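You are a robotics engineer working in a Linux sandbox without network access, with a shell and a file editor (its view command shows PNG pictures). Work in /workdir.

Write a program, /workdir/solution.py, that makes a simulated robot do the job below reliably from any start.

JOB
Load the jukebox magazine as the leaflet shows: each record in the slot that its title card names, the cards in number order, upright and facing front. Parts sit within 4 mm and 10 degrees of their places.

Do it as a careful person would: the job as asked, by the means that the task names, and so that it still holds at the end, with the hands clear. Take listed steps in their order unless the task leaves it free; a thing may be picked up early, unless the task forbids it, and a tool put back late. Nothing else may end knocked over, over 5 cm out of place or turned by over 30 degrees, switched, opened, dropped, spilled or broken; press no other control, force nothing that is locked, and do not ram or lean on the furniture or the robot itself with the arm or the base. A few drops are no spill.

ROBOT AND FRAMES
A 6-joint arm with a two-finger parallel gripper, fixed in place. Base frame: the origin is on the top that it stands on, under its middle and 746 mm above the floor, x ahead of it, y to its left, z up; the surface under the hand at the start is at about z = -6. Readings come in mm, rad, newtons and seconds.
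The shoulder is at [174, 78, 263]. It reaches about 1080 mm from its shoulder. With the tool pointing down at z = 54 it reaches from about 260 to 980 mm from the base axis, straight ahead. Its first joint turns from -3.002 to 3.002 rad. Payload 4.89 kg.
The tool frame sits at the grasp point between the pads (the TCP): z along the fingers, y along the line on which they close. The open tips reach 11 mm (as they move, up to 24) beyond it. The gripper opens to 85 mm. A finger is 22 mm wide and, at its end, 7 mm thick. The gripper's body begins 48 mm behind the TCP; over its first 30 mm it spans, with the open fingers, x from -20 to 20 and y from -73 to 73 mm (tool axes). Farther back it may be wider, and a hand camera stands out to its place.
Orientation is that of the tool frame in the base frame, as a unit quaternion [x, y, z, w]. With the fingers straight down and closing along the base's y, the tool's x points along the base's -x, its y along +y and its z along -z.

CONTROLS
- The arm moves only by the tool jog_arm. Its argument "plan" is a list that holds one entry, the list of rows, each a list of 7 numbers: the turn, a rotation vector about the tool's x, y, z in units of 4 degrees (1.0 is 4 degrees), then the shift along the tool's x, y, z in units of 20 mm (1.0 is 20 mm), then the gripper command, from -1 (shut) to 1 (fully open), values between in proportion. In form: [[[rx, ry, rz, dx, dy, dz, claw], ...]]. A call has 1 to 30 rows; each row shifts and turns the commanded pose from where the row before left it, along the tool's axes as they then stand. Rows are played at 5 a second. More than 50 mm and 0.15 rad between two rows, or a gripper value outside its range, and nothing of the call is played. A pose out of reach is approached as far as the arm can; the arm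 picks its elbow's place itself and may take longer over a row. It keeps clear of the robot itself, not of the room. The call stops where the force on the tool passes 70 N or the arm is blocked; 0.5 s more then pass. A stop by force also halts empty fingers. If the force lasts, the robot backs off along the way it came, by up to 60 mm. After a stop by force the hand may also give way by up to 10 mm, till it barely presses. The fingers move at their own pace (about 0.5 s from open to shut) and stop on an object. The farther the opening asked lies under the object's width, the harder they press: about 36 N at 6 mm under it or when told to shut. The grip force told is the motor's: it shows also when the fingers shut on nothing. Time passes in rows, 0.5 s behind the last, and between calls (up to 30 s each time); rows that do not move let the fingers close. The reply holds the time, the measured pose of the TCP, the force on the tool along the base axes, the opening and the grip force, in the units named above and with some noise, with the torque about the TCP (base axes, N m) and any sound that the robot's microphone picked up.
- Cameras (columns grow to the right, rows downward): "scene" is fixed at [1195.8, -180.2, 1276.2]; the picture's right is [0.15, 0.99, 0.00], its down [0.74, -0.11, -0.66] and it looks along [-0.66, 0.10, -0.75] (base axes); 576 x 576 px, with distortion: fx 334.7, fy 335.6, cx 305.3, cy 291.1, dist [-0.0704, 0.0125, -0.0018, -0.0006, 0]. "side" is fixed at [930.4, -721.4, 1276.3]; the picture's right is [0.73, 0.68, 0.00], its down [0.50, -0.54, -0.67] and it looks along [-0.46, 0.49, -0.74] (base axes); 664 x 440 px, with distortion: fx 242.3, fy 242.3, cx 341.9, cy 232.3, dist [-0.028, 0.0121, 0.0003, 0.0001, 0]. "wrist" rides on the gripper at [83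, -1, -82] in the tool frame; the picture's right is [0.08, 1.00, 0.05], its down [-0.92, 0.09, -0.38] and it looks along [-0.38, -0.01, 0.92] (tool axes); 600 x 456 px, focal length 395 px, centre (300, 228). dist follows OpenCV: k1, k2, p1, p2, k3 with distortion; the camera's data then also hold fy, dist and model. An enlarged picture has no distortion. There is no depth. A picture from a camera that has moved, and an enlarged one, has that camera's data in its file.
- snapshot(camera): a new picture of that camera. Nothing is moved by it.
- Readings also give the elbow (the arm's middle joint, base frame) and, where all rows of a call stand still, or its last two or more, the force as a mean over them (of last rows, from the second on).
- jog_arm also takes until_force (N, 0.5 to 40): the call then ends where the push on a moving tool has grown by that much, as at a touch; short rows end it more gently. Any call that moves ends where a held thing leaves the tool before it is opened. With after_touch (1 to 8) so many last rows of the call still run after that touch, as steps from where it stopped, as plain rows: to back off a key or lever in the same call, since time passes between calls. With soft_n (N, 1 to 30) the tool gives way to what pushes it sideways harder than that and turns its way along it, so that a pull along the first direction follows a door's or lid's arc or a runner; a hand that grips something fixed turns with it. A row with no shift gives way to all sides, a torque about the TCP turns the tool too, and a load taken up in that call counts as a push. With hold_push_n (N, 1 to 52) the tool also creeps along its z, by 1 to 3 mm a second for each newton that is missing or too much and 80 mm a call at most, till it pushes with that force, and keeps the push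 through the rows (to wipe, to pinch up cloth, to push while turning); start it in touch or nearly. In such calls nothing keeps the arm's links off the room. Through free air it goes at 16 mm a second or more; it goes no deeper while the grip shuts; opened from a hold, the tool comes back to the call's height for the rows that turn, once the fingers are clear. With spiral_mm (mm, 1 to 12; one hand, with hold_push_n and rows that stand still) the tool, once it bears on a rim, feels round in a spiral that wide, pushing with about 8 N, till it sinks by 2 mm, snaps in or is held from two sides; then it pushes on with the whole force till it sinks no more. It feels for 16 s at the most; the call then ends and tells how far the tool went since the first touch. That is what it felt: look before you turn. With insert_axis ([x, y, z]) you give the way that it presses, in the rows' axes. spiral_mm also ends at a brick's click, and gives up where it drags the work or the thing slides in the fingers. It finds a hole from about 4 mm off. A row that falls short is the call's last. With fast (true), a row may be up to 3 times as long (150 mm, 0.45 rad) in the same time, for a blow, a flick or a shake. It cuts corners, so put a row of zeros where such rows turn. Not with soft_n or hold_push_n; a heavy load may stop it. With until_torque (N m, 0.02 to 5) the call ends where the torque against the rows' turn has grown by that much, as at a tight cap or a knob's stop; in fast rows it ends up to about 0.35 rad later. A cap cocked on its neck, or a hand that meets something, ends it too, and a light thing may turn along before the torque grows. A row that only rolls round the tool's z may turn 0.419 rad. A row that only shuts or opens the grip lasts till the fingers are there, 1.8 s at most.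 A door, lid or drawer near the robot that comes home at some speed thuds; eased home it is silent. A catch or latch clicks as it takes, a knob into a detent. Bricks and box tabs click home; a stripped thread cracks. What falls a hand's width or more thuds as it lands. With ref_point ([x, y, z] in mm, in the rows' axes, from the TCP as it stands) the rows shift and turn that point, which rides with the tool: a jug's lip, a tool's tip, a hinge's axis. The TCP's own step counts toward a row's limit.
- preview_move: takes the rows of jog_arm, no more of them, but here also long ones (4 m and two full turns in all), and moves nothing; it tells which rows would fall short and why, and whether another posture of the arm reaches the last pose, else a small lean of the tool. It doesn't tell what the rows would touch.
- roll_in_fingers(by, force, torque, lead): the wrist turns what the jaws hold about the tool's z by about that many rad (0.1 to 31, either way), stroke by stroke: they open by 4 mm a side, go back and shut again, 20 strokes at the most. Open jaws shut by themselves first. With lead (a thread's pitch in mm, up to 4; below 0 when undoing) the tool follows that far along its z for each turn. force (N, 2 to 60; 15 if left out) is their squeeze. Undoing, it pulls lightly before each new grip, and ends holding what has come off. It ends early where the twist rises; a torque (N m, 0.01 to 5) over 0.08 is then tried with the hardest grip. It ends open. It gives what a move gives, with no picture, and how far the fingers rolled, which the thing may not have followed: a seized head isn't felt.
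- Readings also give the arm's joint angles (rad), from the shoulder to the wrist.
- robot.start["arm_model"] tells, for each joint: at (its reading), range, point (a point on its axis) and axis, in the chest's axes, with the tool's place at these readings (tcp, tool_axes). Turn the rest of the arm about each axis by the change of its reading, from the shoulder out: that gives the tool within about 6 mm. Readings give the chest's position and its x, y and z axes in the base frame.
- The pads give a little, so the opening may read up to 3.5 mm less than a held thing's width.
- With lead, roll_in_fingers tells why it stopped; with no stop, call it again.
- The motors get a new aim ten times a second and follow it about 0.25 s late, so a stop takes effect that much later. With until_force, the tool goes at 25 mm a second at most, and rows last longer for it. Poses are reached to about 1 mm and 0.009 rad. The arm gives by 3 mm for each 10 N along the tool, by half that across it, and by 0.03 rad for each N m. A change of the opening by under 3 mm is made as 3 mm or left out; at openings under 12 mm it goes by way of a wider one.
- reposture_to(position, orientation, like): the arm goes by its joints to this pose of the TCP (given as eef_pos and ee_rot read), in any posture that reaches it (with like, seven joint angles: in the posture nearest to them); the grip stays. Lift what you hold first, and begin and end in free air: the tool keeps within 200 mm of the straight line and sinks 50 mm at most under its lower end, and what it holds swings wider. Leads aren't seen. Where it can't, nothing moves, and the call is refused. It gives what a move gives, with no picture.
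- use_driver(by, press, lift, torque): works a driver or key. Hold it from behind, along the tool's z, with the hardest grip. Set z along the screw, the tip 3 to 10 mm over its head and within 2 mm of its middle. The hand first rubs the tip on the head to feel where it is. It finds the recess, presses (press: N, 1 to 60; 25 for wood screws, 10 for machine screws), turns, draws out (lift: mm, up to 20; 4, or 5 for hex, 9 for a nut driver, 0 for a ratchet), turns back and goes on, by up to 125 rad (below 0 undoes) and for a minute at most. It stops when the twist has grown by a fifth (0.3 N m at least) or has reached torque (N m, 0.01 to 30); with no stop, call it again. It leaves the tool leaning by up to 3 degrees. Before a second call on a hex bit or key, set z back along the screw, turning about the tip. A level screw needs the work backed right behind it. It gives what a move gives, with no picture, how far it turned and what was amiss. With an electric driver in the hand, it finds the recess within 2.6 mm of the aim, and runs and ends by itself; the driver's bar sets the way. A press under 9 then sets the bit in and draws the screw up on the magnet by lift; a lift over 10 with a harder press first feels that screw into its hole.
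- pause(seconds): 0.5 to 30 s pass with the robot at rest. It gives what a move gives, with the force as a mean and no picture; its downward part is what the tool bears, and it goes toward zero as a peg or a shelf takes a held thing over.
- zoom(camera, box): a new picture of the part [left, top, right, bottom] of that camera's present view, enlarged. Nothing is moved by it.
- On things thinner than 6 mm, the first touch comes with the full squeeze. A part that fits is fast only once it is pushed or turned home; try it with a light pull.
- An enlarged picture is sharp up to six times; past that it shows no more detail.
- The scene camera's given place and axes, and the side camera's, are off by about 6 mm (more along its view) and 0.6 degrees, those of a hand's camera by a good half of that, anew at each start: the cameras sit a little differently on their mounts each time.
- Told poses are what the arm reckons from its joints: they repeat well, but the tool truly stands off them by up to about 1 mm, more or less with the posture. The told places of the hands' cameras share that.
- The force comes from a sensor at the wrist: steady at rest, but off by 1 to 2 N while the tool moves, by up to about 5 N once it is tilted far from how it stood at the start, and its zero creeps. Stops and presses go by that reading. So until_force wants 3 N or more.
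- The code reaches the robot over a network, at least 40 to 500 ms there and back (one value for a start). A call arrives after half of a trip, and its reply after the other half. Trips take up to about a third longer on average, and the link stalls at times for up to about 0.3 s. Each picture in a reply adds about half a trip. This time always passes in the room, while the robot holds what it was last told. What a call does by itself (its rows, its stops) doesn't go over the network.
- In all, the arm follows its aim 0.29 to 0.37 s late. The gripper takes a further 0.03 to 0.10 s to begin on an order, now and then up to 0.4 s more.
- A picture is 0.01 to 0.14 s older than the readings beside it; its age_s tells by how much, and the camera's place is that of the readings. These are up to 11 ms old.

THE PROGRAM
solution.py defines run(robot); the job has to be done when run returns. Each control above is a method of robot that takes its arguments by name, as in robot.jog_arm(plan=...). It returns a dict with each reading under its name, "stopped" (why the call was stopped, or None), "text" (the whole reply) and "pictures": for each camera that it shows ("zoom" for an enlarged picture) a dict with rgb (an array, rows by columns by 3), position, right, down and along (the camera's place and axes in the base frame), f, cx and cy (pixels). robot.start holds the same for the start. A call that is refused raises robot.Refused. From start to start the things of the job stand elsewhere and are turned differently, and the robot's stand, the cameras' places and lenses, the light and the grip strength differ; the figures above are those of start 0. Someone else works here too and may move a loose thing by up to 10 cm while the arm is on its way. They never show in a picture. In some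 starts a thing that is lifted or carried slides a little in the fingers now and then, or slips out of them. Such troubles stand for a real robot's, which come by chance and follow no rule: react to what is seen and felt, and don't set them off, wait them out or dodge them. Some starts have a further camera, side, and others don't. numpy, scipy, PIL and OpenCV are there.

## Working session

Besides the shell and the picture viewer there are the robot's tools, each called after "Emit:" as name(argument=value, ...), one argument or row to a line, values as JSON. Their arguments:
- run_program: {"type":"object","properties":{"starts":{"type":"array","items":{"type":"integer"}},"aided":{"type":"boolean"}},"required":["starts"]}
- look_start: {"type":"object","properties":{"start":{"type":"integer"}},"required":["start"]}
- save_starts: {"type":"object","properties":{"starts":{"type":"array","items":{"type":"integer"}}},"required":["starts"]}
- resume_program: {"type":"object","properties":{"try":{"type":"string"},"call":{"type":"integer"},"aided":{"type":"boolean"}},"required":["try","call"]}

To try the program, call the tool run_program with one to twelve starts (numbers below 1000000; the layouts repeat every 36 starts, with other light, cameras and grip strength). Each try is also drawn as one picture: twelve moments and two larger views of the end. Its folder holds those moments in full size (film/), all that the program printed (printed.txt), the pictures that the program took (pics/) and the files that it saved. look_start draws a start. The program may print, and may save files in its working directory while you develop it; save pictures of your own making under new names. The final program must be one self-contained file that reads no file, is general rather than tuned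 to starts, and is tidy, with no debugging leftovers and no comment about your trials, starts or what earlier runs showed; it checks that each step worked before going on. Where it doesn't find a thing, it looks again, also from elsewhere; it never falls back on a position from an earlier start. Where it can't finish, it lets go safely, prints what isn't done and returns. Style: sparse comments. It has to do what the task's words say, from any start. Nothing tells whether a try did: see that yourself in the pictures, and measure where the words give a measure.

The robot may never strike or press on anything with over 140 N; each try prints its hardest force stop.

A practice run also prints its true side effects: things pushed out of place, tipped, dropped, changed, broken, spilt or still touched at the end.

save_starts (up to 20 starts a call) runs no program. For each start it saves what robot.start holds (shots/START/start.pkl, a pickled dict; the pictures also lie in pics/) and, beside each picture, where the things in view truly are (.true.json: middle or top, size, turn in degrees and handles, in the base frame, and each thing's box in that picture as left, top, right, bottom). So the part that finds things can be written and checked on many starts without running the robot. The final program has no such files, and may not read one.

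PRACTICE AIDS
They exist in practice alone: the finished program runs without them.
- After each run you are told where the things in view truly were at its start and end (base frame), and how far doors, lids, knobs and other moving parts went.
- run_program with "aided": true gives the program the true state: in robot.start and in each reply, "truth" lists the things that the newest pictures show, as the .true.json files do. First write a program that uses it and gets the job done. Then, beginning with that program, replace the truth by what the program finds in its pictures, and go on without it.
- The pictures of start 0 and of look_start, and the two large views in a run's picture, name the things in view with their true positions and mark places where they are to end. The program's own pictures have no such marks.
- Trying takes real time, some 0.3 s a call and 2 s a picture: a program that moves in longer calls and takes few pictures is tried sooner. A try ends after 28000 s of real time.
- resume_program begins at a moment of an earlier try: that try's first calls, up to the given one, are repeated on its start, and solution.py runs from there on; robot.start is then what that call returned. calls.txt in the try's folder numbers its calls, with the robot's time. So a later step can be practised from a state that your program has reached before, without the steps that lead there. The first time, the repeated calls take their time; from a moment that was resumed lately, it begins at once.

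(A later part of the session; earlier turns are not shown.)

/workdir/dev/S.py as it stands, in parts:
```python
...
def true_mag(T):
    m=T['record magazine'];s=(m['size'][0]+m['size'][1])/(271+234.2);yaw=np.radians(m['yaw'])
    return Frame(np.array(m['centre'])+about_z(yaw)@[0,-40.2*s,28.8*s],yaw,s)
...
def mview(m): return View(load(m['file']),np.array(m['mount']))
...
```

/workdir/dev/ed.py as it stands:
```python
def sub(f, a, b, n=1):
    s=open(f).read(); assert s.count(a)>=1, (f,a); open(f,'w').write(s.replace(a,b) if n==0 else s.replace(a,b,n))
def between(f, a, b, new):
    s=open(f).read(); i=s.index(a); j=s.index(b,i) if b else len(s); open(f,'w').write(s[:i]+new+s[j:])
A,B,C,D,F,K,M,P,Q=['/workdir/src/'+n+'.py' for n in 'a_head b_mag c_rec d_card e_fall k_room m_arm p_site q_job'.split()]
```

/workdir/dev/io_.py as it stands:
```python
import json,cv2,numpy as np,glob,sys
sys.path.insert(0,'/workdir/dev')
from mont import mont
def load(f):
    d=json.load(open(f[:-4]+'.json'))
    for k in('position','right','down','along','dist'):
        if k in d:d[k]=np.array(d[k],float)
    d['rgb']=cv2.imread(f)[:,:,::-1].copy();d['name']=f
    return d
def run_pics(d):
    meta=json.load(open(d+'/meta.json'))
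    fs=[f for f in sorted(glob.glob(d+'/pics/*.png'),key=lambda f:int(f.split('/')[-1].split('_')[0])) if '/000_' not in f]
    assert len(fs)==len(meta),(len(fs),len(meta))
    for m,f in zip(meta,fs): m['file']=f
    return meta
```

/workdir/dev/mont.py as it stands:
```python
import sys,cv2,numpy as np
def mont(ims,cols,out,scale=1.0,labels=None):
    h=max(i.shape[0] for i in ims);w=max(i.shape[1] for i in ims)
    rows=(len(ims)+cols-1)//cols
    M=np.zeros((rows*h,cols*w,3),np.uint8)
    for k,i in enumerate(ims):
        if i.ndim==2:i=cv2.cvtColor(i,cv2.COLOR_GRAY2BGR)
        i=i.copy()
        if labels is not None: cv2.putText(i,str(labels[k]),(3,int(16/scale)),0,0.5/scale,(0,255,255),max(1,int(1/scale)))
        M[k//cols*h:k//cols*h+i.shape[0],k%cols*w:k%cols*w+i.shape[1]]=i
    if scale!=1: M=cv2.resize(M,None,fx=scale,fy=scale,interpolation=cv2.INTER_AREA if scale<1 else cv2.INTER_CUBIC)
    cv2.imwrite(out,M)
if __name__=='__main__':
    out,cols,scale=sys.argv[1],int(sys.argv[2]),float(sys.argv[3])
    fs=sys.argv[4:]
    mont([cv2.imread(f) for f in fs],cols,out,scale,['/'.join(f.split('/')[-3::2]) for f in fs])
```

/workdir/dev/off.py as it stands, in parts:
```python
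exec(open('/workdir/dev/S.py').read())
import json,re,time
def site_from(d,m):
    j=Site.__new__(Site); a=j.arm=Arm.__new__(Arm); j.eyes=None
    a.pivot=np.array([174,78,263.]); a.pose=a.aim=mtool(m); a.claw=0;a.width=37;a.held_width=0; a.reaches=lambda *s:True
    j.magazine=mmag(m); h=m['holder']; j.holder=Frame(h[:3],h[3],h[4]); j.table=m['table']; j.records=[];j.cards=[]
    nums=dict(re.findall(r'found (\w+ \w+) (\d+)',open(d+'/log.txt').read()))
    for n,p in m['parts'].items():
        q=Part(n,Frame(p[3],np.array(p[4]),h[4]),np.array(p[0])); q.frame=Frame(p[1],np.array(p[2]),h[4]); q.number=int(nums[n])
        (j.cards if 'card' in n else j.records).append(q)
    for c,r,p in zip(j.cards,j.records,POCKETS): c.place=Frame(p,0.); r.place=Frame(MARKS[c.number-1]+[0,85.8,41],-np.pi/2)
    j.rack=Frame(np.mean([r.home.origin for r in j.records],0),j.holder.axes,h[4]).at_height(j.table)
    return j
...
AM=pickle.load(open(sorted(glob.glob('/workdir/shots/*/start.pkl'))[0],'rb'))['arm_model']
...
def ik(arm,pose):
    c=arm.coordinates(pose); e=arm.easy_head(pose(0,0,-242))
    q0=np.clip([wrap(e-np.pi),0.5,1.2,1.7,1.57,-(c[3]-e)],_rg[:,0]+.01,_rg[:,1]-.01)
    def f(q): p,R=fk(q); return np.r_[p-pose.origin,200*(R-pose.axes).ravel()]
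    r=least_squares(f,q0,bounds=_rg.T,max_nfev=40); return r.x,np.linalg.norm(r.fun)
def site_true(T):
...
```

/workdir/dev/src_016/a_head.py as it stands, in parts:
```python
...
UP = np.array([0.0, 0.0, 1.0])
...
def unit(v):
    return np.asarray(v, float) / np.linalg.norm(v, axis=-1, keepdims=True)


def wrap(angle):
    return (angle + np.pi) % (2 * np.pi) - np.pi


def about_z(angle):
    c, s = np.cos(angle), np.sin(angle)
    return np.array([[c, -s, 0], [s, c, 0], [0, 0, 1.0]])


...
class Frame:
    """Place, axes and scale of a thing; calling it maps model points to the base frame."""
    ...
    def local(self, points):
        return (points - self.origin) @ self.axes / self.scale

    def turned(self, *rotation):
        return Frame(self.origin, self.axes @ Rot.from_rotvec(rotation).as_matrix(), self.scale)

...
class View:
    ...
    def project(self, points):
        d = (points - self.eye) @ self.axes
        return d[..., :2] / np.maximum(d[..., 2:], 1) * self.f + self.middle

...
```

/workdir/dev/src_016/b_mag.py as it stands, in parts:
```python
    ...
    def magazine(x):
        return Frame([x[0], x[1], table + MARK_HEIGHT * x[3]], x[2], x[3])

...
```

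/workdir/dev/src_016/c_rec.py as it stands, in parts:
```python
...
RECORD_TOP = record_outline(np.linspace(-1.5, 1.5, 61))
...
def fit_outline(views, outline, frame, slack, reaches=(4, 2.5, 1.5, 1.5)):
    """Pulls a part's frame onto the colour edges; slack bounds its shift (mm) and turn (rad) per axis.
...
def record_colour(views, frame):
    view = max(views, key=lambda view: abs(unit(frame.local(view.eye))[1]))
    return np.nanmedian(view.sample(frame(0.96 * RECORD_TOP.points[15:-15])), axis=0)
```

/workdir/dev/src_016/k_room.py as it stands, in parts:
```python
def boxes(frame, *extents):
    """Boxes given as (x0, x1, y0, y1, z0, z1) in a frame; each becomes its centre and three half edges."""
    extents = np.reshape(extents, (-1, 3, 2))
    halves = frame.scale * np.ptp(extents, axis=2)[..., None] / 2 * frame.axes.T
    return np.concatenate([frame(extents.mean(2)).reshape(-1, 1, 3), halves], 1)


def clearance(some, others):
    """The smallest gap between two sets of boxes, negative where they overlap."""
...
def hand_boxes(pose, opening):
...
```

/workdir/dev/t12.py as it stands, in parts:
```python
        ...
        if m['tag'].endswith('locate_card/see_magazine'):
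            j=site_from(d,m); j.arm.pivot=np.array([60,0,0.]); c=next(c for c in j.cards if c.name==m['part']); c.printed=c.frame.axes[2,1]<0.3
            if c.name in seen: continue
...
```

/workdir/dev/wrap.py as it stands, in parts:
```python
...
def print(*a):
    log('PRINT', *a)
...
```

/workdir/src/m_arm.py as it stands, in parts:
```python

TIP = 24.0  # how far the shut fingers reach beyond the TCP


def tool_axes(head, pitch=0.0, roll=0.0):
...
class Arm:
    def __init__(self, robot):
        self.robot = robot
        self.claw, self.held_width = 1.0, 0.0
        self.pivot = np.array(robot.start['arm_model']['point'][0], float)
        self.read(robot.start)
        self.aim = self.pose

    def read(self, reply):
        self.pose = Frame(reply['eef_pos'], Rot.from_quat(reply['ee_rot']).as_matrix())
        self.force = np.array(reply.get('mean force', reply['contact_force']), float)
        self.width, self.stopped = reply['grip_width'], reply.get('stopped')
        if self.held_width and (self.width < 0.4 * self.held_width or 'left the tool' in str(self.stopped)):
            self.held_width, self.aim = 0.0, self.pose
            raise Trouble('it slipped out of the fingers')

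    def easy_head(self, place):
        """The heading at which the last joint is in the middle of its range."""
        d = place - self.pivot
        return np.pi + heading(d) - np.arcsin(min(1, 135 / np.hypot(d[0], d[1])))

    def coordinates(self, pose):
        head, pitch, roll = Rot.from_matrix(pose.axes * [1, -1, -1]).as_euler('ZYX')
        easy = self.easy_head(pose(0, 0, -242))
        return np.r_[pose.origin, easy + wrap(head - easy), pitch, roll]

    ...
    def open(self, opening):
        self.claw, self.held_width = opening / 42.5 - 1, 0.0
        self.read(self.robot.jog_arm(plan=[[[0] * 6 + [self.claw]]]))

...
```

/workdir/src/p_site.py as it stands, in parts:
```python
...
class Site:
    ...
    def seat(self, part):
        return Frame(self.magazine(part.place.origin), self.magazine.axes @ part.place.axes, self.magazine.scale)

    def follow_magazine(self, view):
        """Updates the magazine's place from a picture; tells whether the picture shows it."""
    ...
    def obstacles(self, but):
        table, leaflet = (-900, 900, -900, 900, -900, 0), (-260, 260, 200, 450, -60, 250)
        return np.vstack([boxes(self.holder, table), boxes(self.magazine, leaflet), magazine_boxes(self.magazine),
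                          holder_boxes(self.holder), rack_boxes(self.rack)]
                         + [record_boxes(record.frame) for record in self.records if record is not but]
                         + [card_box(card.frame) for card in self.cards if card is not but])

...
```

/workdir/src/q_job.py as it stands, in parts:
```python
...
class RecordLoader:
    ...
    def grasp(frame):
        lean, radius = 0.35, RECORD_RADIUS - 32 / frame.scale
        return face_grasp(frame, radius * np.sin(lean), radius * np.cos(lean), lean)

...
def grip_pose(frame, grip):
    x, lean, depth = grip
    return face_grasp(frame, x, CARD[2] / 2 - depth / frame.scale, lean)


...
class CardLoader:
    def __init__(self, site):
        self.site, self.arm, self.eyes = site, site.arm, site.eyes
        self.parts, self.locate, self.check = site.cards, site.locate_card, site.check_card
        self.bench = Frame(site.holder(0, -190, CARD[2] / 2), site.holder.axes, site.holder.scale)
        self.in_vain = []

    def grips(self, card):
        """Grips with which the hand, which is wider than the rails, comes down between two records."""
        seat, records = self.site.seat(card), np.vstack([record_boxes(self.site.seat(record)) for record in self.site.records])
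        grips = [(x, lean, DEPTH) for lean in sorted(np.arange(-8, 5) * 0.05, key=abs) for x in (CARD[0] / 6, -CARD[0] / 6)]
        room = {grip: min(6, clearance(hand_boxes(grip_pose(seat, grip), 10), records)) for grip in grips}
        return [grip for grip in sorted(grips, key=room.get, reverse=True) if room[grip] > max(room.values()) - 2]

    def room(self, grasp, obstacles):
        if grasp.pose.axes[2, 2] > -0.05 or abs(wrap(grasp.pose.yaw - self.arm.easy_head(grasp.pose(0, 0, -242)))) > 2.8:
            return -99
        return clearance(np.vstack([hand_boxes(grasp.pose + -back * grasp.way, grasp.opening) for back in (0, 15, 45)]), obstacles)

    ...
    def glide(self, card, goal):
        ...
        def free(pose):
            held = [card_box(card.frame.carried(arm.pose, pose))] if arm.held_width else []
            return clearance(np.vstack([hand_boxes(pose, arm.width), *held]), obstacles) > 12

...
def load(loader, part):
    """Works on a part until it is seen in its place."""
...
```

```bash
cd /workdir && cat dev/S.py; cat > dev/t13.py <<'E'
exec(open('/workdir/dev/off.py').read())
ims=[]
for d in sys.argv[1:]:
    for m in run_pics(d):
        if m['tag'].endswith('check_record/see_magazine') and not m['tag'].startswith('load'):
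            j=site_from(d,m); v=mview(m); j.follow_magazine(v)
            r=j.records[0]
            frame, support = fit_outline([v], RECORD_TOP, j.seat(r), [5, 5, 0.05, 0.005, 1e-4, 0.005], (6, 4, 2.5, 1.5))
            print(d, support, record_colour([v],frame), [(o.name[:3],o.colour.round()) for o in j.records])
            im=v.rgb.astype(np.uint8).copy()
            for p in v.project(frame(0.96*RECORD_TOP.points[15:-15])): cv2.circle(im,tuple(p.round().astype(int).tolist()),1,(0,255,255),-1)
            ims.append(im); break
cv2.imwrite('/workdir/dev/m1.png',np.hstack(ims)[...,::-1])
E
python3 dev/t13.py runs/018_start0 runs/018_start3
```

```text
import glob,sys
for _f in sorted(glob.glob('/workdir/src/[a-y]_*.py')): exec(compile(open(_f).read(),_f,'exec'))
sys.path.insert(0,'/workdir/dev')
from io_ import load,run_pics,mont
np.set_printoptions(suppress=True,precision=2,linewidth=200)
def true_mag(T):
    m=T['record magazine'];s=(m['size'][0]+m['size'][1])/(271+234.2);yaw=np.radians(m['yaw'])
    return Frame(np.array(m['centre'])+about_z(yaw)@[0,-40.2*s,28.8*s],yaw,s)
def bgr(v): return np.ascontiguousarray(np.clip(np.nan_to_num(v.rgb if hasattr(v,'rgb') else v),0,255).astype(np.uint8)[...,::-1])
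def mview(m): return View(load(m['file']),np.array(m['mount']))
def mmag(m): return Frame(m['mag'][:3],m['mag'][3],m['mag'][4])
def mtool(m): return Frame(m['pos'],np.array(m['axes']))
def dots(im,P,col=(255,255,0),r=12):
    for p in np.reshape(P,(-1,2)):
        if np.isfinite(p).all() and abs(p).max()<5000: cv2.circle(im,tuple(np.round(p*16).astype(int)),r,col,-1,cv2.LINE_AA,4)
    return im
runs/018_start0 0.9016393442622951 [115.38  28.46  26.72] [('red', array([92., 26., 45.])), ('yel', array([138., 112.,  45.])), ('gre', array([36., 69., 32.])), ('blu', array([ 50.,  71., 116.])), ('ora', array([140.,  53.,  24.])), ('pur', array([ 76.,  65., 111.]))]
runs/018_start3 0.6721311475409836 [157.53  49.36  44.95] [('red', array([145.,  38.,  50.])), ('yel', array([196., 115.,  52.])), ('gre', array([48., 96., 54.])), ('blu', array([ 83.,  89., 125.])), ('ora', array([165.,  88.,  72.])), ('pur', array([94., 43., 95.]))]
```

View /workdir/dev/m1.png

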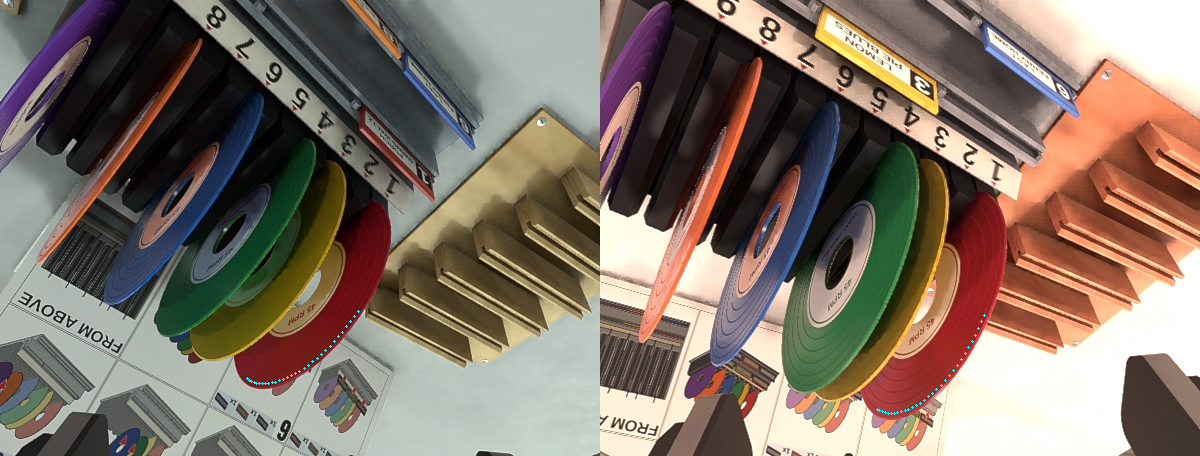

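```bash
cd /workdir && grep -vE "refit|guess|calib|chose None|press|^ *[0-9.]+ found" runs/018_start0/log.txt | sed -n '/DROPPED/,$p' | head -24 | sed -E 's/ +/ /g; s/home\[[^]]*\]//' | cut -c1-160; echo; grep -vE "refit|guess|calib|chose None|press|^ *[0-9.]+ found" runs/018_start1/log.txt | sed -n '/DROPPED/,$p' | head -32 | sed -E 's/ +/ /g; s/home\[[^]]*\]//' | cut -c1-160
```

```text
 358.8 DROPPED 4 17
 358.8 PRINT yellow card: it slipped out of the fingers
 380.1 inspect [ 61.3 -199. ] 1.17
 387.2 LOCATED yellow card printed H [ 61.6 -199. 1.5] up [ 0. -10. -0.] err [-0.2 0.4 1.3] at [ 378.4 -126.1 -59. ]  tilt 90 yaw -34
 391.4 chose (0, 1) [134.5 0. 0. ] 49 None
 405.9 took 37.6 37.1 [ 0.7 -1. 4.3] inhand [-25.8 1.2 21.7] tilt 90
 405.9 STAND
 405.9 chose (0, 20) [ 77.7 -83.3 1.4] 50 None
 414.2 over (array([ 1.8, -0.1, 0.8]), [33.0, 111.0])
 421.1 NOTE out of reach, approached as far as the arm can: row 5 (row 5: joint 3 at its end (1 is at the shoulder); short by 8.0 mm and 0.0 rad)
 437.0 NOTE out of reach, approached as far as the arm can: row 12 (row 12: joint 3 at its end (1 is at the shoulder); short by 12.0 mm and 0.0 rad)
 438.0 NOTE out of reach, approached as far as the arm can: row 1 (row 1: joint 3 at its end (1 is at the shoulder); short by 36.0 mm and 0.0 rad)
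 441.4 NOTE out of reach, approached as far as the arm can: row 4 (row 4: joint 3 at its end (1 is at the shoulder); short by 21.0 mm and 0.07 rad)
 442.3 NOTE out of reach, approached as far as the arm can: row 1 (row 1: joint 3 at its end (1 is at the shoulder); short by 36.0 mm and 0.0 rad)
 447.5 inspect [-549. -27.5] 0.22
 452.9 NOTE out of reach, approached as far as the arm can: row 11 (row 11: joint 3 at its end (1 is at the shoulder); short by 11.0 mm and 0.052 rad)
 453.9 NOTE out of reach, approached as far as the arm can: row 1 (row 1: joint 3 at its end (1 is at the shoulder); short by 36.0 mm and 0.0 rad)
 462.8 inspect [-561.5 34.1] 0.55
 483.4 NOTE out of reach, approached as far as the arm can: row 15 (row 15: joint 3 at its end (1 is at the shoulder); short by 33.0 mm and 0.0 rad)
 484.4 NOTE out of reach, approached as far as the arm can: row 1 (row 1: joint 3 at its end (1 is at the shoulder); short by 36.0 mm and 0.0 rad)
 497.3 inspect [-509.7 105.5] 0.26
 497.3 PRINT yellow card: it was not found again
 497.3 LOAD green card
 502.6 chose (0, 2) [-0.2 5.7 0.2] 20 [-13.3 0.1 16. ]

 347.9 DROPPED 8 16
 347.9 PRINT yellow card: it slipped out of the fingers
 369.4 inspect [-163.6 -105.2] 0.99
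 374.7 LOCATED yellow card H [-163.2 -107.4 13.4] up [-2.1 9.5 -2.2] err [ 0.2 -0.5 -0.6] at [114.6 -93.9 -46.2]  tilt 102 yaw -45
 377.3 chose (2, 576) [-46.9 12.3 4.7] 50 None
 389.9 took 37.9 38.1 [-1.1 -0.4 3.8] inhand [-16.5 0. 16.3] tilt 101
 389.9 LAY
 389.9 chose (38, 64) [-0.2 28.9 -8.9] 50 None
 395.5 over (array([ 0.3, -0. , -0.3]), [26.0, 68.0])
 420.1 inspect [ -2.7 -189.9] 0.97
 425.6 LOCATED yellow card H [ -2.7 -190.3 1.5] up [ 0. 10. 0.] err [ 0.8 -0.6 -0.6] at [ 277.4 -172.4 -58.2]  tilt 90 yaw -1
 428.3 chose (0, 2) [-3.5 -0. 0. ] 50 None
 439.3 PRINT yellow card: the fingers did not close on it
 462.6 inspect [ 61.2 -220.5] 1.19
 469.3 LOCATED yellow card printed H [ 62.2 -219.7 1.5] up [ 0. -10. -0.] err [-0.2 -0.7 -0.6] at [ 342.3 -200.8 -58.2]  tilt 90 yaw -60
 472.9 chose (0, 1) [117.8 0. -0. ] 50 None
 486.4 took 37.9 38.1 [-1.1 -0.8 5.7] inhand [-27.4 -0.2 20.7] tilt 90
 486.4 STAND
 486.4 chose (0, 20) [ 87. -83.1 1.6] 50 None
 493.3 over (array([ 0.2, 0. , -0.3]), [37.0, 117.0])
 525.0 inspect [-177.9 -81.5] 0.88
 530.6 LOCATED yellow card H [-178.1 -85.9 49.4] up [ 9.8 -2.1 -0. ] err [ 0.3 -0.6 0.4] at [ 99.3 -72.9 -11.4]  tilt 90 yaw 90
 533.3 chose (96, 576) [192.1 -48.5 -18.1] 20 [-13. 0.7 16. ]
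 549.1 took 3.1 3.0 [-1.6 0.7 2.8] inhand [10.9 -0.7 17.5] tilt 90
 549.1 LAY
 549.1 chose (8, 64) [-24.6 32.6 -39.9] 15 None
 560.7 over (array([-0.6, -0. , 0.1]), [25.0, 61.0])
 584.8 inspect [ 3.6 -183.6] 0.97
 590.5 LOCATED yellow card H [ 3.7 -183.5 1.5] up [ 0. 10. 0.] err [ 0.6 -0.8 -0.6] at [ 283.5 -165.8 -58.2]  tilt 90 yaw 176
 593.2 chose (0, 2) [-6.4 -0. -0. ] 50 None
 604.4 took 37.9 38.1 [-1. -0.3 5.5] inhand [-25.9 -0.4 20.7] tilt 90
 604.4 STAND
```

```bash
cd /workdir && cat dev/io_.py; python3 - <<'E'
exec(open('/workdir/dev/S.py').read())
ms=run_pics('runs/018_start1')
k=[i for i,m in enumerate(ms) if m['part']=='yellow card'][:40]
for i in k: print(i,ms[i]['tag'].replace('load/','').replace('locate_card','lc'),end='; ')
E
```

```text
import json,cv2,numpy as np,glob,sys
sys.path.insert(0,'/workdir/dev')
from mont import mont
def load(f):
    d=json.load(open(f[:-4]+'.json'))
    for k in('position','right','down','along','dist'):
        if k in d:d[k]=np.array(d[k],float)
    d['rgb']=cv2.imread(f)[:,:,::-1].copy();d['name']=f
    return d
def run_pics(d):
    meta=json.load(open(d+'/meta.json'))
    fs=[f for f in sorted(glob.glob(d+'/pics/*.png'),key=lambda f:int(f.split('/')[-1].split('_')[0])) if '/000_' not in f]
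    assert len(fs)==len(meta),(len(fs),len(meta))
    for m,f in zip(meta,fs): m['file']=f
    return meta
33 fetch/grab; 34 lc; 35 lc/inspect_card; 36 lc/inspect_card; 37 lc/inspect_card; 38 lc/see_magazine; 39 fetch/grab; 40 fetch/lay/<lambda>; 41 lc; 42 lc/inspect_card; 43 lc/inspect_card; 44 lc/inspect_card; 45 lc/see_magazine; 46 fetch/grab; 47 lc; 48 lc/inspect_card; 49 lc/inspect_card; 50 lc/inspect_card; 51 lc/see_magazine; 52 fetch/grab; 53 fetch/stand/<lambda>; 54 lc; 55 lc/inspect_card; 56 lc/inspect_card; 57 lc/inspect_card; 58 lc/see_magazine; 59 fetch/grab; 60 fetch/lay/<lambda>; 61 lc; 62 lc/inspect_card; 63 lc/inspect_card; 64 lc/inspect_card; 65 lc/see_magazine; 66 fetch/grab; 67 fetch/stand/<lambda>; 68 lc; 69 lc/inspect_card; 70 lc/inspect_card; 71 lc/inspect_card; 72 lc/see_magazine; 
```

```bash
cd /workdir && python3 - <<'E'
exec(open('/workdir/dev/S.py').read())
ms=run_pics('runs/018_start1')
ims=[cv2.resize(cv2.imread(ms[i]['file']),(400,304)) for i in (43,46,49,55,56,57)]
cv2.imwrite('dev/m1.png',np.vstack([np.hstack(ims[:3]),np.hstack(ims[3:])]))
for i in (44,46,47): print(ms[i]['truth']['yellow title card'])
E
grep -n "" runs/018_start1/calls.txt | awk -F'[ :]+' '{print}' | grep -E " 43[3-9]\.| 44[01]\." | cut -c1-200
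```

```text
{'name': 'yellow title card', 'centre': [478.0, 326.0, -1.0], 'size': [80.0, 3.0, 38.0], 'yaw': 138.0, 'tilt': 90, 'foot_top_z': [-3.0, 0.0]}
{'name': 'yellow title card', 'centre': [439.0, 367.0, -1.0], 'size': [80.0, 3.0, 38.0], 'yaw': 143.0, 'tilt': 90, 'foot_top_z': [-3.0, 0.0]}
{'name': 'yellow title card', 'centre': [447.0, 390.0, -1.0], 'size': [80.0, 3.0, 38.0], 'yaw': 79.0, 'tilt': 90, 'foot_top_z': [-3.0, 0.0]}
261:261 433.0 s zoom
262:262 435.4 s jog_arm
263:263 437.8 s jog_arm
264:264 439.3 s jog_arm
265:265 440.8 s jog_arm
```

View /workdir/dev/m1.png

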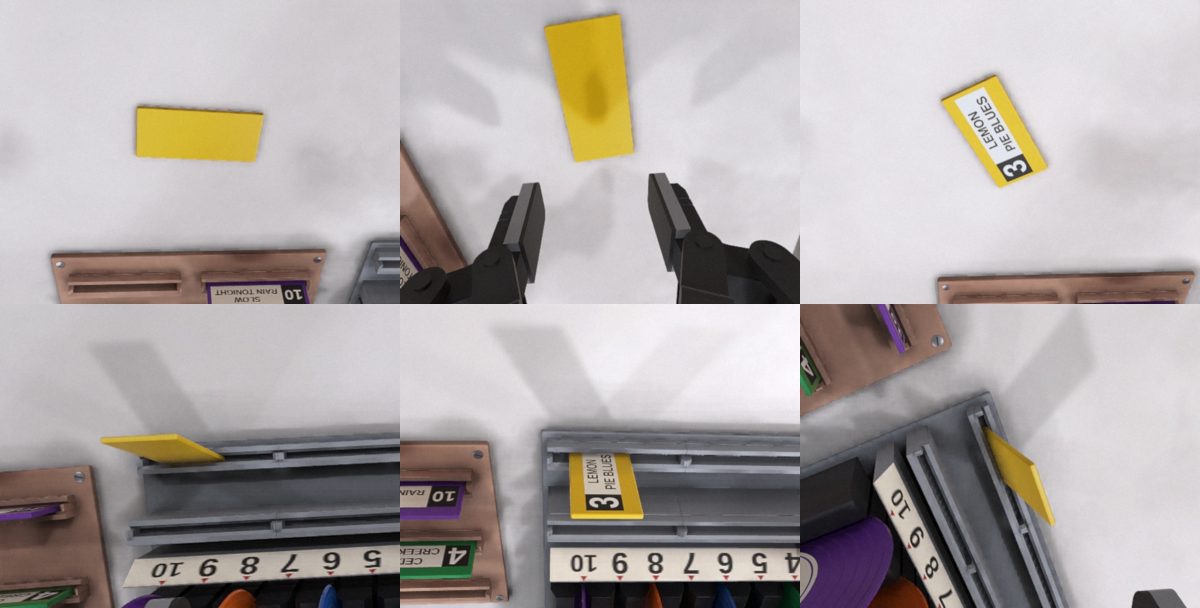

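```bash
cd /workdir && python3 - <<'E'
exec(open('/workdir/dev/off.py').read())
for k,v in AM.items(): print(k, np.array(v).round(3).tolist() if not isinstance(v,str) else v)
E
grep -h -B3 "forearm" runs/018_start*/log.txt | grep -v refit | cut -c1-170 | head -20; cat dev/fall.py | head -40; cat dev/t8.py; ls runs | tr '\n' ' '
```

```text
at [-0.967, -0.149, 0.0, 1.974, 1.827, 1.571, -0.966]
range [[-2.967, 2.967], [-1.658, 1.955], [0.0, 0.0], [0.035, 2.862], [-1.152, 4.765], [-2.967, 2.967], [-3.054, 3.054]]
point [[60.0, 0.0, 0.0], [173.6, 78.3, 0.0], [173.6, 78.3, 0.0], [30.1, 55.7, 420.4], [245.4, -256.5, 321.6], [350.0, -184.4, 321.6], [406.8, -266.9, 221.7]]
axis [[0.0, 0.0, 1.0], [0.823, 0.568, 0.0], [0.0, 0.0, 0.0], [0.823, 0.568, 0.0], [-0.823, -0.568, 0.0], [-0.568, 0.823, -0.002], [0.001, -0.001, -1.0]]
 664.4   LAY
 664.4   chose (8, 64) [ 24.6 -32.8 -39.8] 15 None
 673.5   over (array([-0.2,  0. ,  0.2]), [27.0, 61.0])
 676.5 NOTE the forearm leant on something, up to 80 N
--
3221.8 LOCATED red card printed  H [-169.7  -80.4   52.8] up [-10.  -1.   0.] err [-0.6 -1.4  2.8] at [101.6 -62.5  -9.7] home[-115.8 -136.4   24.3] tilt 90 yaw -89
3224.8   chose None None None None
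3224.8   chose (4, 118) [-20.6  69.1 -16.2] 20 [-13.   -0.3  16. ]
3236.2 NOTE the forearm leant on something, up to 65 N
exec(open('/workdir/dev/S.py').read())
NAMES=['red','yellow','green','blue','orange','purple']
def cases():
    out=[]
    for d in sorted(glob.glob('/workdir/runs/013_*')):
        all_=run_pics(d); ms=[m for m in all_ if m['tag']=='_run']
        sv=[mview(m) for m in all_ if m['tag'].endswith('survey_cards')][1:3]
        T0=[m for m in all_ if m['tag'].endswith('survey_cards')][-1]['truth']; s=ms[0]['mag'][4]
        homes=[Frame(T0[n+' title card']['centre'],np.radians(T0[n+' title card']['yaw']),s) for n in NAMES]
        homes=[fit_outline(sv,CARD_STANDING,h,[3,3,1,.03,.01,.03],(2,1.5,1))[0] for h in homes]
        H=Frame(np.mean([h.origin for h in homes],0),heading(sum(h.axes[:,0] for h in homes)),s).at_height(ms[0]['table'])
        for k,n in enumerate(NAMES):
            v=ms[3*k:3*k+3]
            if len(v)<3: continue
            out.append(dict(id=d.split('start')[1]+n,ms=v,colour=card_colour(sv,homes[k]),truth=v[-1]['truth'][n+' title card'],table=v[0]['table'],M=mmag(v[0]),H=H,home=homes[k]))
    for d in sorted(glob.glob('/workdir/runs/015_*')):
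        ms=[m for m in run_pics(d) if m['tag']=='_lost' and 'card' in m['part']]
        for k in range(0,len(ms),5):
            v=ms[k+2:k+5]; n=v[0]['part']; h=v[0]['holder']; P=v[0]['parts'][n]
            out.append(dict(id='b'+d.split('start')[1]+n.split()[0],ms=v,wide=ms[k],colour=np.array(P[0]),truth=v[-1]['truth'][n.replace('card','title card')],table=v[0]['table'],M=mmag(v[0]),H=Frame(h[:3],h[3],h[4]),home=Frame(P[3],np.array(P[4]),h[4])))
    return out
exec(open('/workdir/dev/fall.py').read())
import itertools
def draw(im,v,B,col=(255,255,0)):
    for b in B:
        S=list(itertools.product((-1,1),repeat=3))
        for s1,s2 in itertools.combinations(S,2):
            if sum(a!=c for a,c in zip(s1,s2))==1 and s1[2]+s2[2]==2:
                p,q=v.project(b[0]+np.array([s1,s2])@b[1:])
                if max(abs(p).max(),abs(q).max())<3000: cv2.line(im,tuple((p*16).astype(int)),tuple((q*16).astype(int)),col,1,cv2.LINE_AA,4)
    return im
if __name__=='__main__':
    C={c['id']:c for c in cases()}; ims=[]
    for n,k in (('58orange',0),('b18yellow',2),('b2orange',2)):
        c=C[n];v=mview(c['ms'][k]); ims.append(draw(bgr(v),v,np.vstack([holder_boxes(c['H']),magazine_boxes(c['M'])])))
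    m=[m for m in run_pics('runs/015_start4') if m['tag']=='_lost'][0];v=mview(m)
    B=[boxes(Frame(p[3],np.array(p[4]),m['mag'][4]),(-75,75,-20,20,-101,-37)) for n,p in m['parts'].items() if 'record' in n]
    ims.append(draw(bgr(v),v,np.vstack(B)))
    mont(ims,2,'/workdir/dev/m1.png',1,['']*4)
002_start1 004_start0 005_start0 006_start1010 006_start3 006_start8 007_start0 008_start0 009_start13 009_start18 009_start2 009_start3 009_start34 009_start8 010_start18 010_start2 010_start54 011_start21 011_start5 011_start8 012_start21 012_start5 013_start11 013_start13 013_start3 013_start32 013_start44 013_start58 014_start44 015_start1 015_start10 015_start11 015_start12 015_start14 015_start18 015_start2 015_start4 015_start6 015_start7 015_start8 015_start9 016_start1 016_start12 016_start9 017_start0 017_start1 017_start12 017_start3 017_start5 017_start6 018_start0 018_start1 018_start12 018_start3 Traceback (most recent call last):
  File "<stdin>", line 2, in <module>
numpy._core._exceptions._UFuncOutputCastingError: Cannot cast ufunc 'multiply' output from dtype('float64') to dtype('bool') with casting rule 'same_kind'
```

View /workdir/start0/pics/000_side.png

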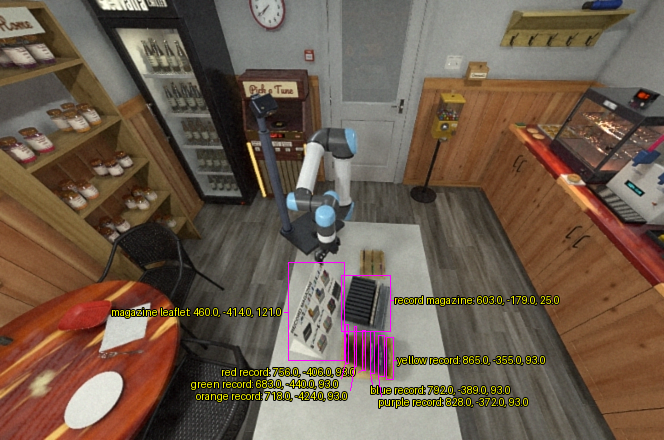

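```bash
cd /workdir && cp -r src dev/src_018 && python3 - <<'E'
exec(open('/workdir/dev/ed.py').read())
sub(M,'''    def coordinates(self, pose):''','''    def body(self, pose, opening):
        """Boxes round the hand, the wrist joints and the forearm with the tool at this pose."""
        axle = about_z(self.easy_head(pose)) @ [0, -1, 0]
        wrist = pose(WRIST) + 100 * unit(np.cross(axle, pose.axes[:, 2])) - 127 * axle
        span = wrist - self.pivot
        bend = np.arccos(min(1, (span @ span + 392 ** 2 - 425 ** 2) / (2 * 392 * np.linalg.norm(span))))
        along = Rot.from_rotvec(bend * axle).apply(-unit(span))
        forearm = Frame(wrist, np.column_stack([along, axle, np.cross(along, axle)]))
        return np.vstack([hand_boxes(pose, opening), boxes(forearm, (-45, 45, -60, 185, -45, 45), (0, 392, -48, 48, -48, 48))])

    def coordinates(self, pose):''')
sub(M,'''def easy_head(self, place):''','def easy_head(self, pose):')
sub(M,'d = place - self.pivot','d = pose(WRIST) - self.pivot')
sub(M,'self.easy_head(pose(0, 0, -242))','self.easy_head(pose)')
sub(M,"self.pivot = np.array(robot.start['arm_model']['point'][0], float)","self.pivot = np.add(robot.start['arm_model']['point'][0], robot.start['chest position'])")
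sub(M,'beyond the TCP\n','beyond the TCP\nWRIST = (0, 0, -242)  # where the axes of the last two joints meet\n')
sub(Q,'self.arm.easy_head(grasp.pose(0, 0, -242))','self.arm.easy_head(grasp.pose)')
sub(Q,'[hand_boxes(grasp.pose + -back','[self.arm.body(grasp.pose + -back')
sub(Q,'[hand_boxes(pose, arm.width), *held]','[arm.body(pose, arm.width), *held]')
sub('/workdir/dev/off.py','arm.easy_head(pose(0,0,-242))','arm.easy_head(pose)')
sub('/workdir/dev/off.py','np.array([174,78,263.])','np.array([60,0,263.])')
sub('/workdir/dev/off.py','np.array([60,0,0.])','np.array([60,0,263.])')
sub('/workdir/dev/t12.py','j.arm.pivot=np.array([60,0,0.]); ','')
E
python3 - <<'E'
exec(open('/workdir/dev/off.py').read())
st=pickle.load(open(sorted(glob.glob('/workdir/shots/*/start.pkl'))[0],'rb')); print([k for k in st])
a=Arm.__new__(Arm); a.pivot=np.add(AM['point'][0],st['chest position']); p=Frame(st['eef_pos'],Rot.from_quat(st['ee_rot']).as_matrix())
b=a.body(p,85)[-1]; print(b[0]+b[1],b[0]-b[1],st['elbow'])
for d in ('runs/018_start1','runs/018_start3','runs/018_start12'):
    seen=set()
    for i,m in enumerate(run_pics(d)):
        if m['tag'].endswith(('<lambda>','grab')):
            j=site_from(d,m); c=next(c for c in j.cards if c.name==m['part']); p=j.arm.pose
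            p=p+45*p.axes[:,2] if m['tag'].endswith('grab') else p+-28*UP
            B=j.arm.body(p,20)[-2:]; cl=clearance(B,j.obstacles(c)); k=(m['tag'][-14:],tuple(np.round(np.degrees(j.arm.coordinates(p)[3:]-[j.holder.yaw,0,0]),-1)))
            if cl<60 and k not in seen: seen.add(k); print(d[-3:],i,k,round(cl))
E
```

```text
['stopped', 'text', 'clock', 'eef_pos', 'ee_rot', 'contact_force', 'ft_torque', 'grip_width', 'grip_force', 'joint angles', 'elbow', 'chest position', 'chest axes', 'pictures', 'arm_model']
[ 25.18  52.86 683.2 ] [ 245.42 -255.98  584.32] [30.0, 56.1, 682.9]
rt1 29 ('oad/fetch/grab', (np.float64(0.0), np.float64(-10.0), np.float64(-0.0))) -63
rt1 33 ('oad/fetch/grab', (np.float64(-0.0), np.float64(-0.0), np.float64(-0.0))) 8
rt1 39 ('oad/fetch/grab', (np.float64(-50.0), np.float64(10.0), np.float64(0.0))) 25
rt1 59 ('oad/fetch/grab', (np.float64(190.0), np.float64(-50.0), np.float64(-20.0))) 49
rt1 60 ('h/lay/<lambda>', (np.float64(-20.0), np.float64(30.0), np.float64(-40.0))) 33
rt1 73 ('oad/fetch/grab', (np.float64(160.0), np.float64(50.0), np.float64(-20.0))) 53
rt1 74 ('h/lay/<lambda>', (np.float64(20.0), np.float64(-30.0), np.float64(-40.0))) -15
rt1 80 ('oad/fetch/grab', (np.float64(180.0), np.float64(-0.0), np.float64(-0.0))) 55
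rt1 89 ('oad/fetch/grab', (np.float64(0.0), np.float64(10.0), np.float64(0.0))) -55
rt1 99 ('oad/fetch/grab', (np.float64(170.0), np.float64(-0.0), np.float64(0.0))) 16
rt1 113 ('oad/fetch/grab', (np.float64(190.0), np.float64(0.0), np.float64(-0.0))) 40
rt1 114 ('h/lay/<lambda>', (np.float64(0.0), np.float64(-0.0), np.float64(-0.0))) 58
rt1 178 ('oad/fetch/grab', (np.float64(0.0), np.float64(20.0), np.float64(10.0))) 50
rt3 28 ('oad/fetch/grab', (np.float64(-0.0), np.float64(-10.0), np.float64(-0.0))) -84
rt3 81 ('oad/fetch/grab', (np.float64(0.0), np.float64(0.0), np.float64(-0.0))) -5
rt3 85 ('oad/fetch/grab', (np.float64(-0.0), np.float64(10.0), np.float64(0.0))) -61
rt3 97 ('oad/fetch/grab', (np.float64(-40.0), np.float64(-0.0), np.float64(-0.0))) 22
rt3 98 ('stand/<lambda>', (np.float64(90.0), np.float64(-80.0), np.float64(-0.0))) 27
rt3 104 ('oad/fetch/grab', (np.float64(170.0), np.float64(50.0), np.float64(-10.0))) 32
rt3 105 ('h/lay/<lambda>', (np.float64(10.0), np.float64(-40.0), np.float64(-20.0))) 11
rt3 118 ('oad/fetch/grab', (np.float64(-10.0), np.float64(30.0), np.float64(-0.0))) 14
rt3 242 ('oad/fetch/grab', (np.float64(180.0), np.float64(-0.0), np.float64(-0.0))) 9
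rt3 301 ('oad/fetch/grab', (np.float64(180.0), np.float64(-0.0), np.float64(10.0))) -92
rt3 396 ('oad/fetch/grab', (np.float64(20.0), np.float64(50.0), np.float64(10.0))) 10
rt3 495 ('oad/fetch/grab', (np.float64(-20.0), np.float64(70.0), np.float64(-20.0))) 14
rt3 564 ('oad/fetch/grab', (np.float64(-10.0), np.float64(50.0), np.float64(-10.0))) 45
rt3 572 ('d/lay/<lambda>', (np.float64(0.0), np.float64(-0.0), np.float64(-30.0))) -2
rt3 580 ('oad/fetch/grab', (np.float64(160.0), np.float64(0.0), np.float64(-0.0))) 9
rt3 591 ('oad/fetch/grab', (np.float64(10.0), np.float64(50.0), np.float64(20.0))) 52
rt3 957 ('oad/fetch/grab', (np.float64(180.0), np.float64(0.0), np.float64(20.0))) -39
rt3 964 ('oad/fetch/grab', (np.float64(-10.0), np.float64(-0.0), np.float64(0.0))) 18
t12 28 ('oad/fetch/grab', (np.float64(-0.0), np.float64(-10.0), np.float64(-0.0))) -74
t12 32 ('oad/fetch/grab', (np.float64(0.0), np.float64(0.0), np.float64(-0.0))) 24
t12 36 ('oad/fetch/grab', (np.float64(-0.0), np.float64(10.0), np.float64(0.0))) -30
```

```bash
cd /workdir && python3 - <<'E'
exec(open('/workdir/dev/off.py').read())
for d,i in (('runs/018_start1',29),('runs/018_start3',28),('runs/018_start3',495),('runs/018_start1',74),('runs/018_start3',98)):
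    m=run_pics(d)[i]; j=site_from(d,m); c=next(c for c in j.cards if c.name==m['part']); p=j.arm.pose; p=p+45*p.axes[:,2] if m['tag'].endswith('grab') else p+-28*UP
    B=j.arm.body(p,20)[-2:]; O=j.obstacles(c); cl=[clearance(B,o[None]) for o in O]; print(d,i,np.argmin(cl),round(min(cl)),j.magazine.local(B[1,0]-B[1,1]).round(),j.magazine.local(p(WRIST)).round())
    t=m['truth'].get('magazine leaflet') or [v for k,v in m['truth'].items() if 'leaflet' in k][0]; print('   ',j.magazine.local(np.array(t['centre'])).round(),t['size'],round(t['yaw']-np.degrees(j.magazine.yaw)),t['tilt'],t['foot_top_z'])
TT=pickle.load(open('dev/truths.pkl','rb')); R=[]
for k,T in (TT.items() if isinstance(TT,dict) else enumerate(TT)):
    L=[v for n,v in T.items() if 'leaflet' in n]
    if L and 'record magazine' in T:
        M=true_mag(T); t=L[0]; R.append([*M.local(np.array(t['centre'])),*t['size'],np.degrees(wrap(np.radians(t['yaw'])-M.yaw)),t['foot_top_z'][1]-M.origin[2]])
print(len(R),np.min(R,0),np.max(R,0)); print({n for T in (TT.values() if isinstance(TT,dict) else TT) for n in T if 'card' not in n and 'record' not in n})
E
```

```text
runs/018_start1 29 1 -63 [224. 231. 242.] [209.  71. 234.]
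    [-78. 360.  82.] [451.0, 207.0, 285.0] -4 0 [-3.0, 282.0]
runs/018_start3 28 1 -84 [208. 233. 225.] [194.  83. 217.]
    [-98. 357.  65.] [424.0, 195.0, 268.0] 7 0 [-6.0, 262.0]
runs/018_start3 495 16 14 [257.  51.  15.] [338. -52.  90.]
    [-98. 357.  65.] [424.0, 195.0, 268.0] 7 0 [-6.0, 262.0]
runs/018_start1 74 52 -15 [ 83.  89. 170.] [ 92. -67. 132.]
    [-79. 359.  82.] [451.0, 207.0, 285.0] -3 0 [-3.0, 282.0]
runs/018_start3 98 48 27 [ -70. -215.  138.] [  12. -301.   46.]
    [-98. 357.  65.] [424.0, 195.0, 268.0] 7 0 [-6.0, 262.0]
15 [-143.54  282.15   60.63  400.    183.    253.    -13.    189.73] [111.18 360.33  81.71 451.   207.   285.    16.   224.1 ]
{'magazine leaflet'}
```

```bash
cd /workdir && ls shots | tr '\n' ' '; ls shots/0 shots/0/pics; cat > dev/t14.py <<'E'
exec(open('/workdir/dev/off.py').read())
def truths():
    out={}
    for d in glob.glob('/workdir/shots/*'):
        T={}
        for f in glob.glob(d+'/pics/*.true.json'):
            L=json.load(open(f)); L=L if isinstance(L,list) else [v for v in L.values() if isinstance(v,list)][0]
            for t in L: T[t['name']]=t
        out[int(d.split('/')[-1])]=T
    return dict(sorted(out.items()))
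if __name__=='__main__':
  for k,T in truths().items():
    if 'magazine leaflet' in T and 'record magazine' in T:
        M=true_mag(T); t=T['magazine leaflet']; C=[M.local(np.array(v['centre'])) for n,v in T.items() if 'card' in n]
        print(k,len(T),M.local(np.array(t['centre'])).round()[:2],round(np.degrees(wrap(np.radians(t['yaw'])-M.yaw))),C and np.mean(C,0).round()[:2],end=' | ')
E
python3 dev/t14.py; python3 -c "
import cv2
im=cv2.imread('/workdir/shots/0/pics/000_side.png');cv2.imwrite('/workdir/dev/m1.png',cv2.resize(im[220:400,260:440],None,fx=3,fy=3,interpolation=cv2.INTER_CUBIC))"
```

```text
0 1 10 11 12 13 14 15 16 17 18 19 2 20 21 22 23 24 25 26 27 28 29 3 30 31 32 33 34 35 4 5 6 7 8 9 shots/0:
pics
start.pkl

shots/0/pics:
000_scene.json
000_scene.png
000_scene.true.json
000_side.json
000_side.png
000_side.true.json
000_wrist.json
000_wrist.png
000_wrist.true.json
0 14 [-144.  282.] 1 [280.  58.] | 1 14 [-82. 359.] -3 [275.  20.] | 4 14 [-90. 287.] 8 [275.  46.] | 6 14 [-19. 286.] -3 [262.   7.] | 7 14 [-20. 342.] 7 [270.  71.] | 10 14 [ 27. 314.] -13 [261. -11.] | 15 14 [-22. 355.] 3 [264.   5.] | 16 14 [111. 287.] 1 [268.   8.] | 17 14 [-47. 348.] 1 [287. -17.] | 24 14 [-115.  334.] 9 [288.  33.] | 26 14 [ 45. 329.] 11 [303.  30.] | 27 14 [-16. 331.] 16 [292.  51.] | 28 14 [-19. 331.] 3 [268.   5.] | 29 14 [-24. 315.] 15 [261.  38.] | 30 14 [ 12. 360.] -3 [269.  -6.] | 
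```

View /workdir/dev/m1.png

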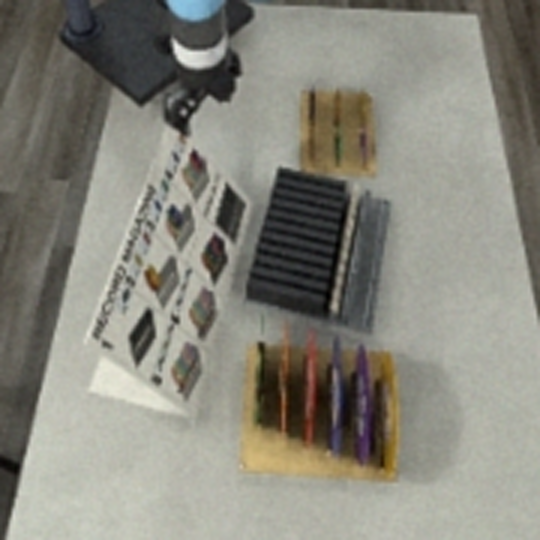

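```bash
cd /workdir && cat > dev/t15.py <<'E'
exec(open('/workdir/dev/t14.py').read().split("if __name__")[0])
TT=truths()
for d in glob.glob('/workdir/runs/*'):
    try: T=json.load(open(d+'/meta.json'))[-1]['truth']; TT[int(d.split('start')[1])%36].setdefault('magazine leaflet',T['magazine leaflet'])
    except Exception as e: pass
pickle.dump(TT,open('/workdir/dev/truths.pkl','wb'))
for k,T in TT.items():
    if len(T)<14: print(k,'?',end=' | '); continue
    j=site_true(T); L=CardLoader(j); t=T['magazine leaflet']; w,dp,h=t['size']
    F=Frame(t['centre'],np.radians(t['yaw'])).turned(-np.arctan2(0.55*dp,h),0,0); F=F+about_z(np.radians(t['yaw']))@[0,-0.225*dp,0]
    O=boxes(F,(-w/2,w/2,-2,2,-np.hypot(h,.55*dp)/2,np.hypot(h,.55*dp)/2))
    def cl(ps): return round(min(clearance(j.arm.body(p,20),O) for p in ps))
    print(k,cl([grip_pose(c.frame,L.grips(c)[0]) for c in j.cards]),cl([grip_pose(j.seat(c),L.grips(c)[0]) for c in j.cards]),cl([RecordLoader.grasp(r.home) for r in j.records]),cl([RecordLoader.grasp(r.frame) for r in j.records]),end=' | ')
E
python3 dev/t15.py
```

```text
0 59 89 47 147 | 1 75 142 30 189 | 2 101 138 63 168 | 3 135 196 67 230 | 4 64 105 48 142 | 5 ? | 6 19 102 59 163 | 7 31 137 40 183 | 8 ? | 9 ? | 10 2 90 27 139 | 11 97 131 37 160 | 12 124 173 68 213 | 13 92 91 40 123 | 14 108 171 65 207 | 15 118 175 54 213 | 16 7 94 28 140 | 17 80 125 25 174 | 18 97 94 54 129 | 19 ? | 20 ? | 21 ? | 22 ? | 23 ? | 24 116 145 44 180 | 25 ? | 26 60 101 26 133 | 27 65 114 46 152 | 28 106 155 58 193 | 29 94 135 57 165 | 30 110 166 68 209 | 31 ? | 32 ? | 33 ? | 34 99 114 38 162 | 35 ? | 
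```

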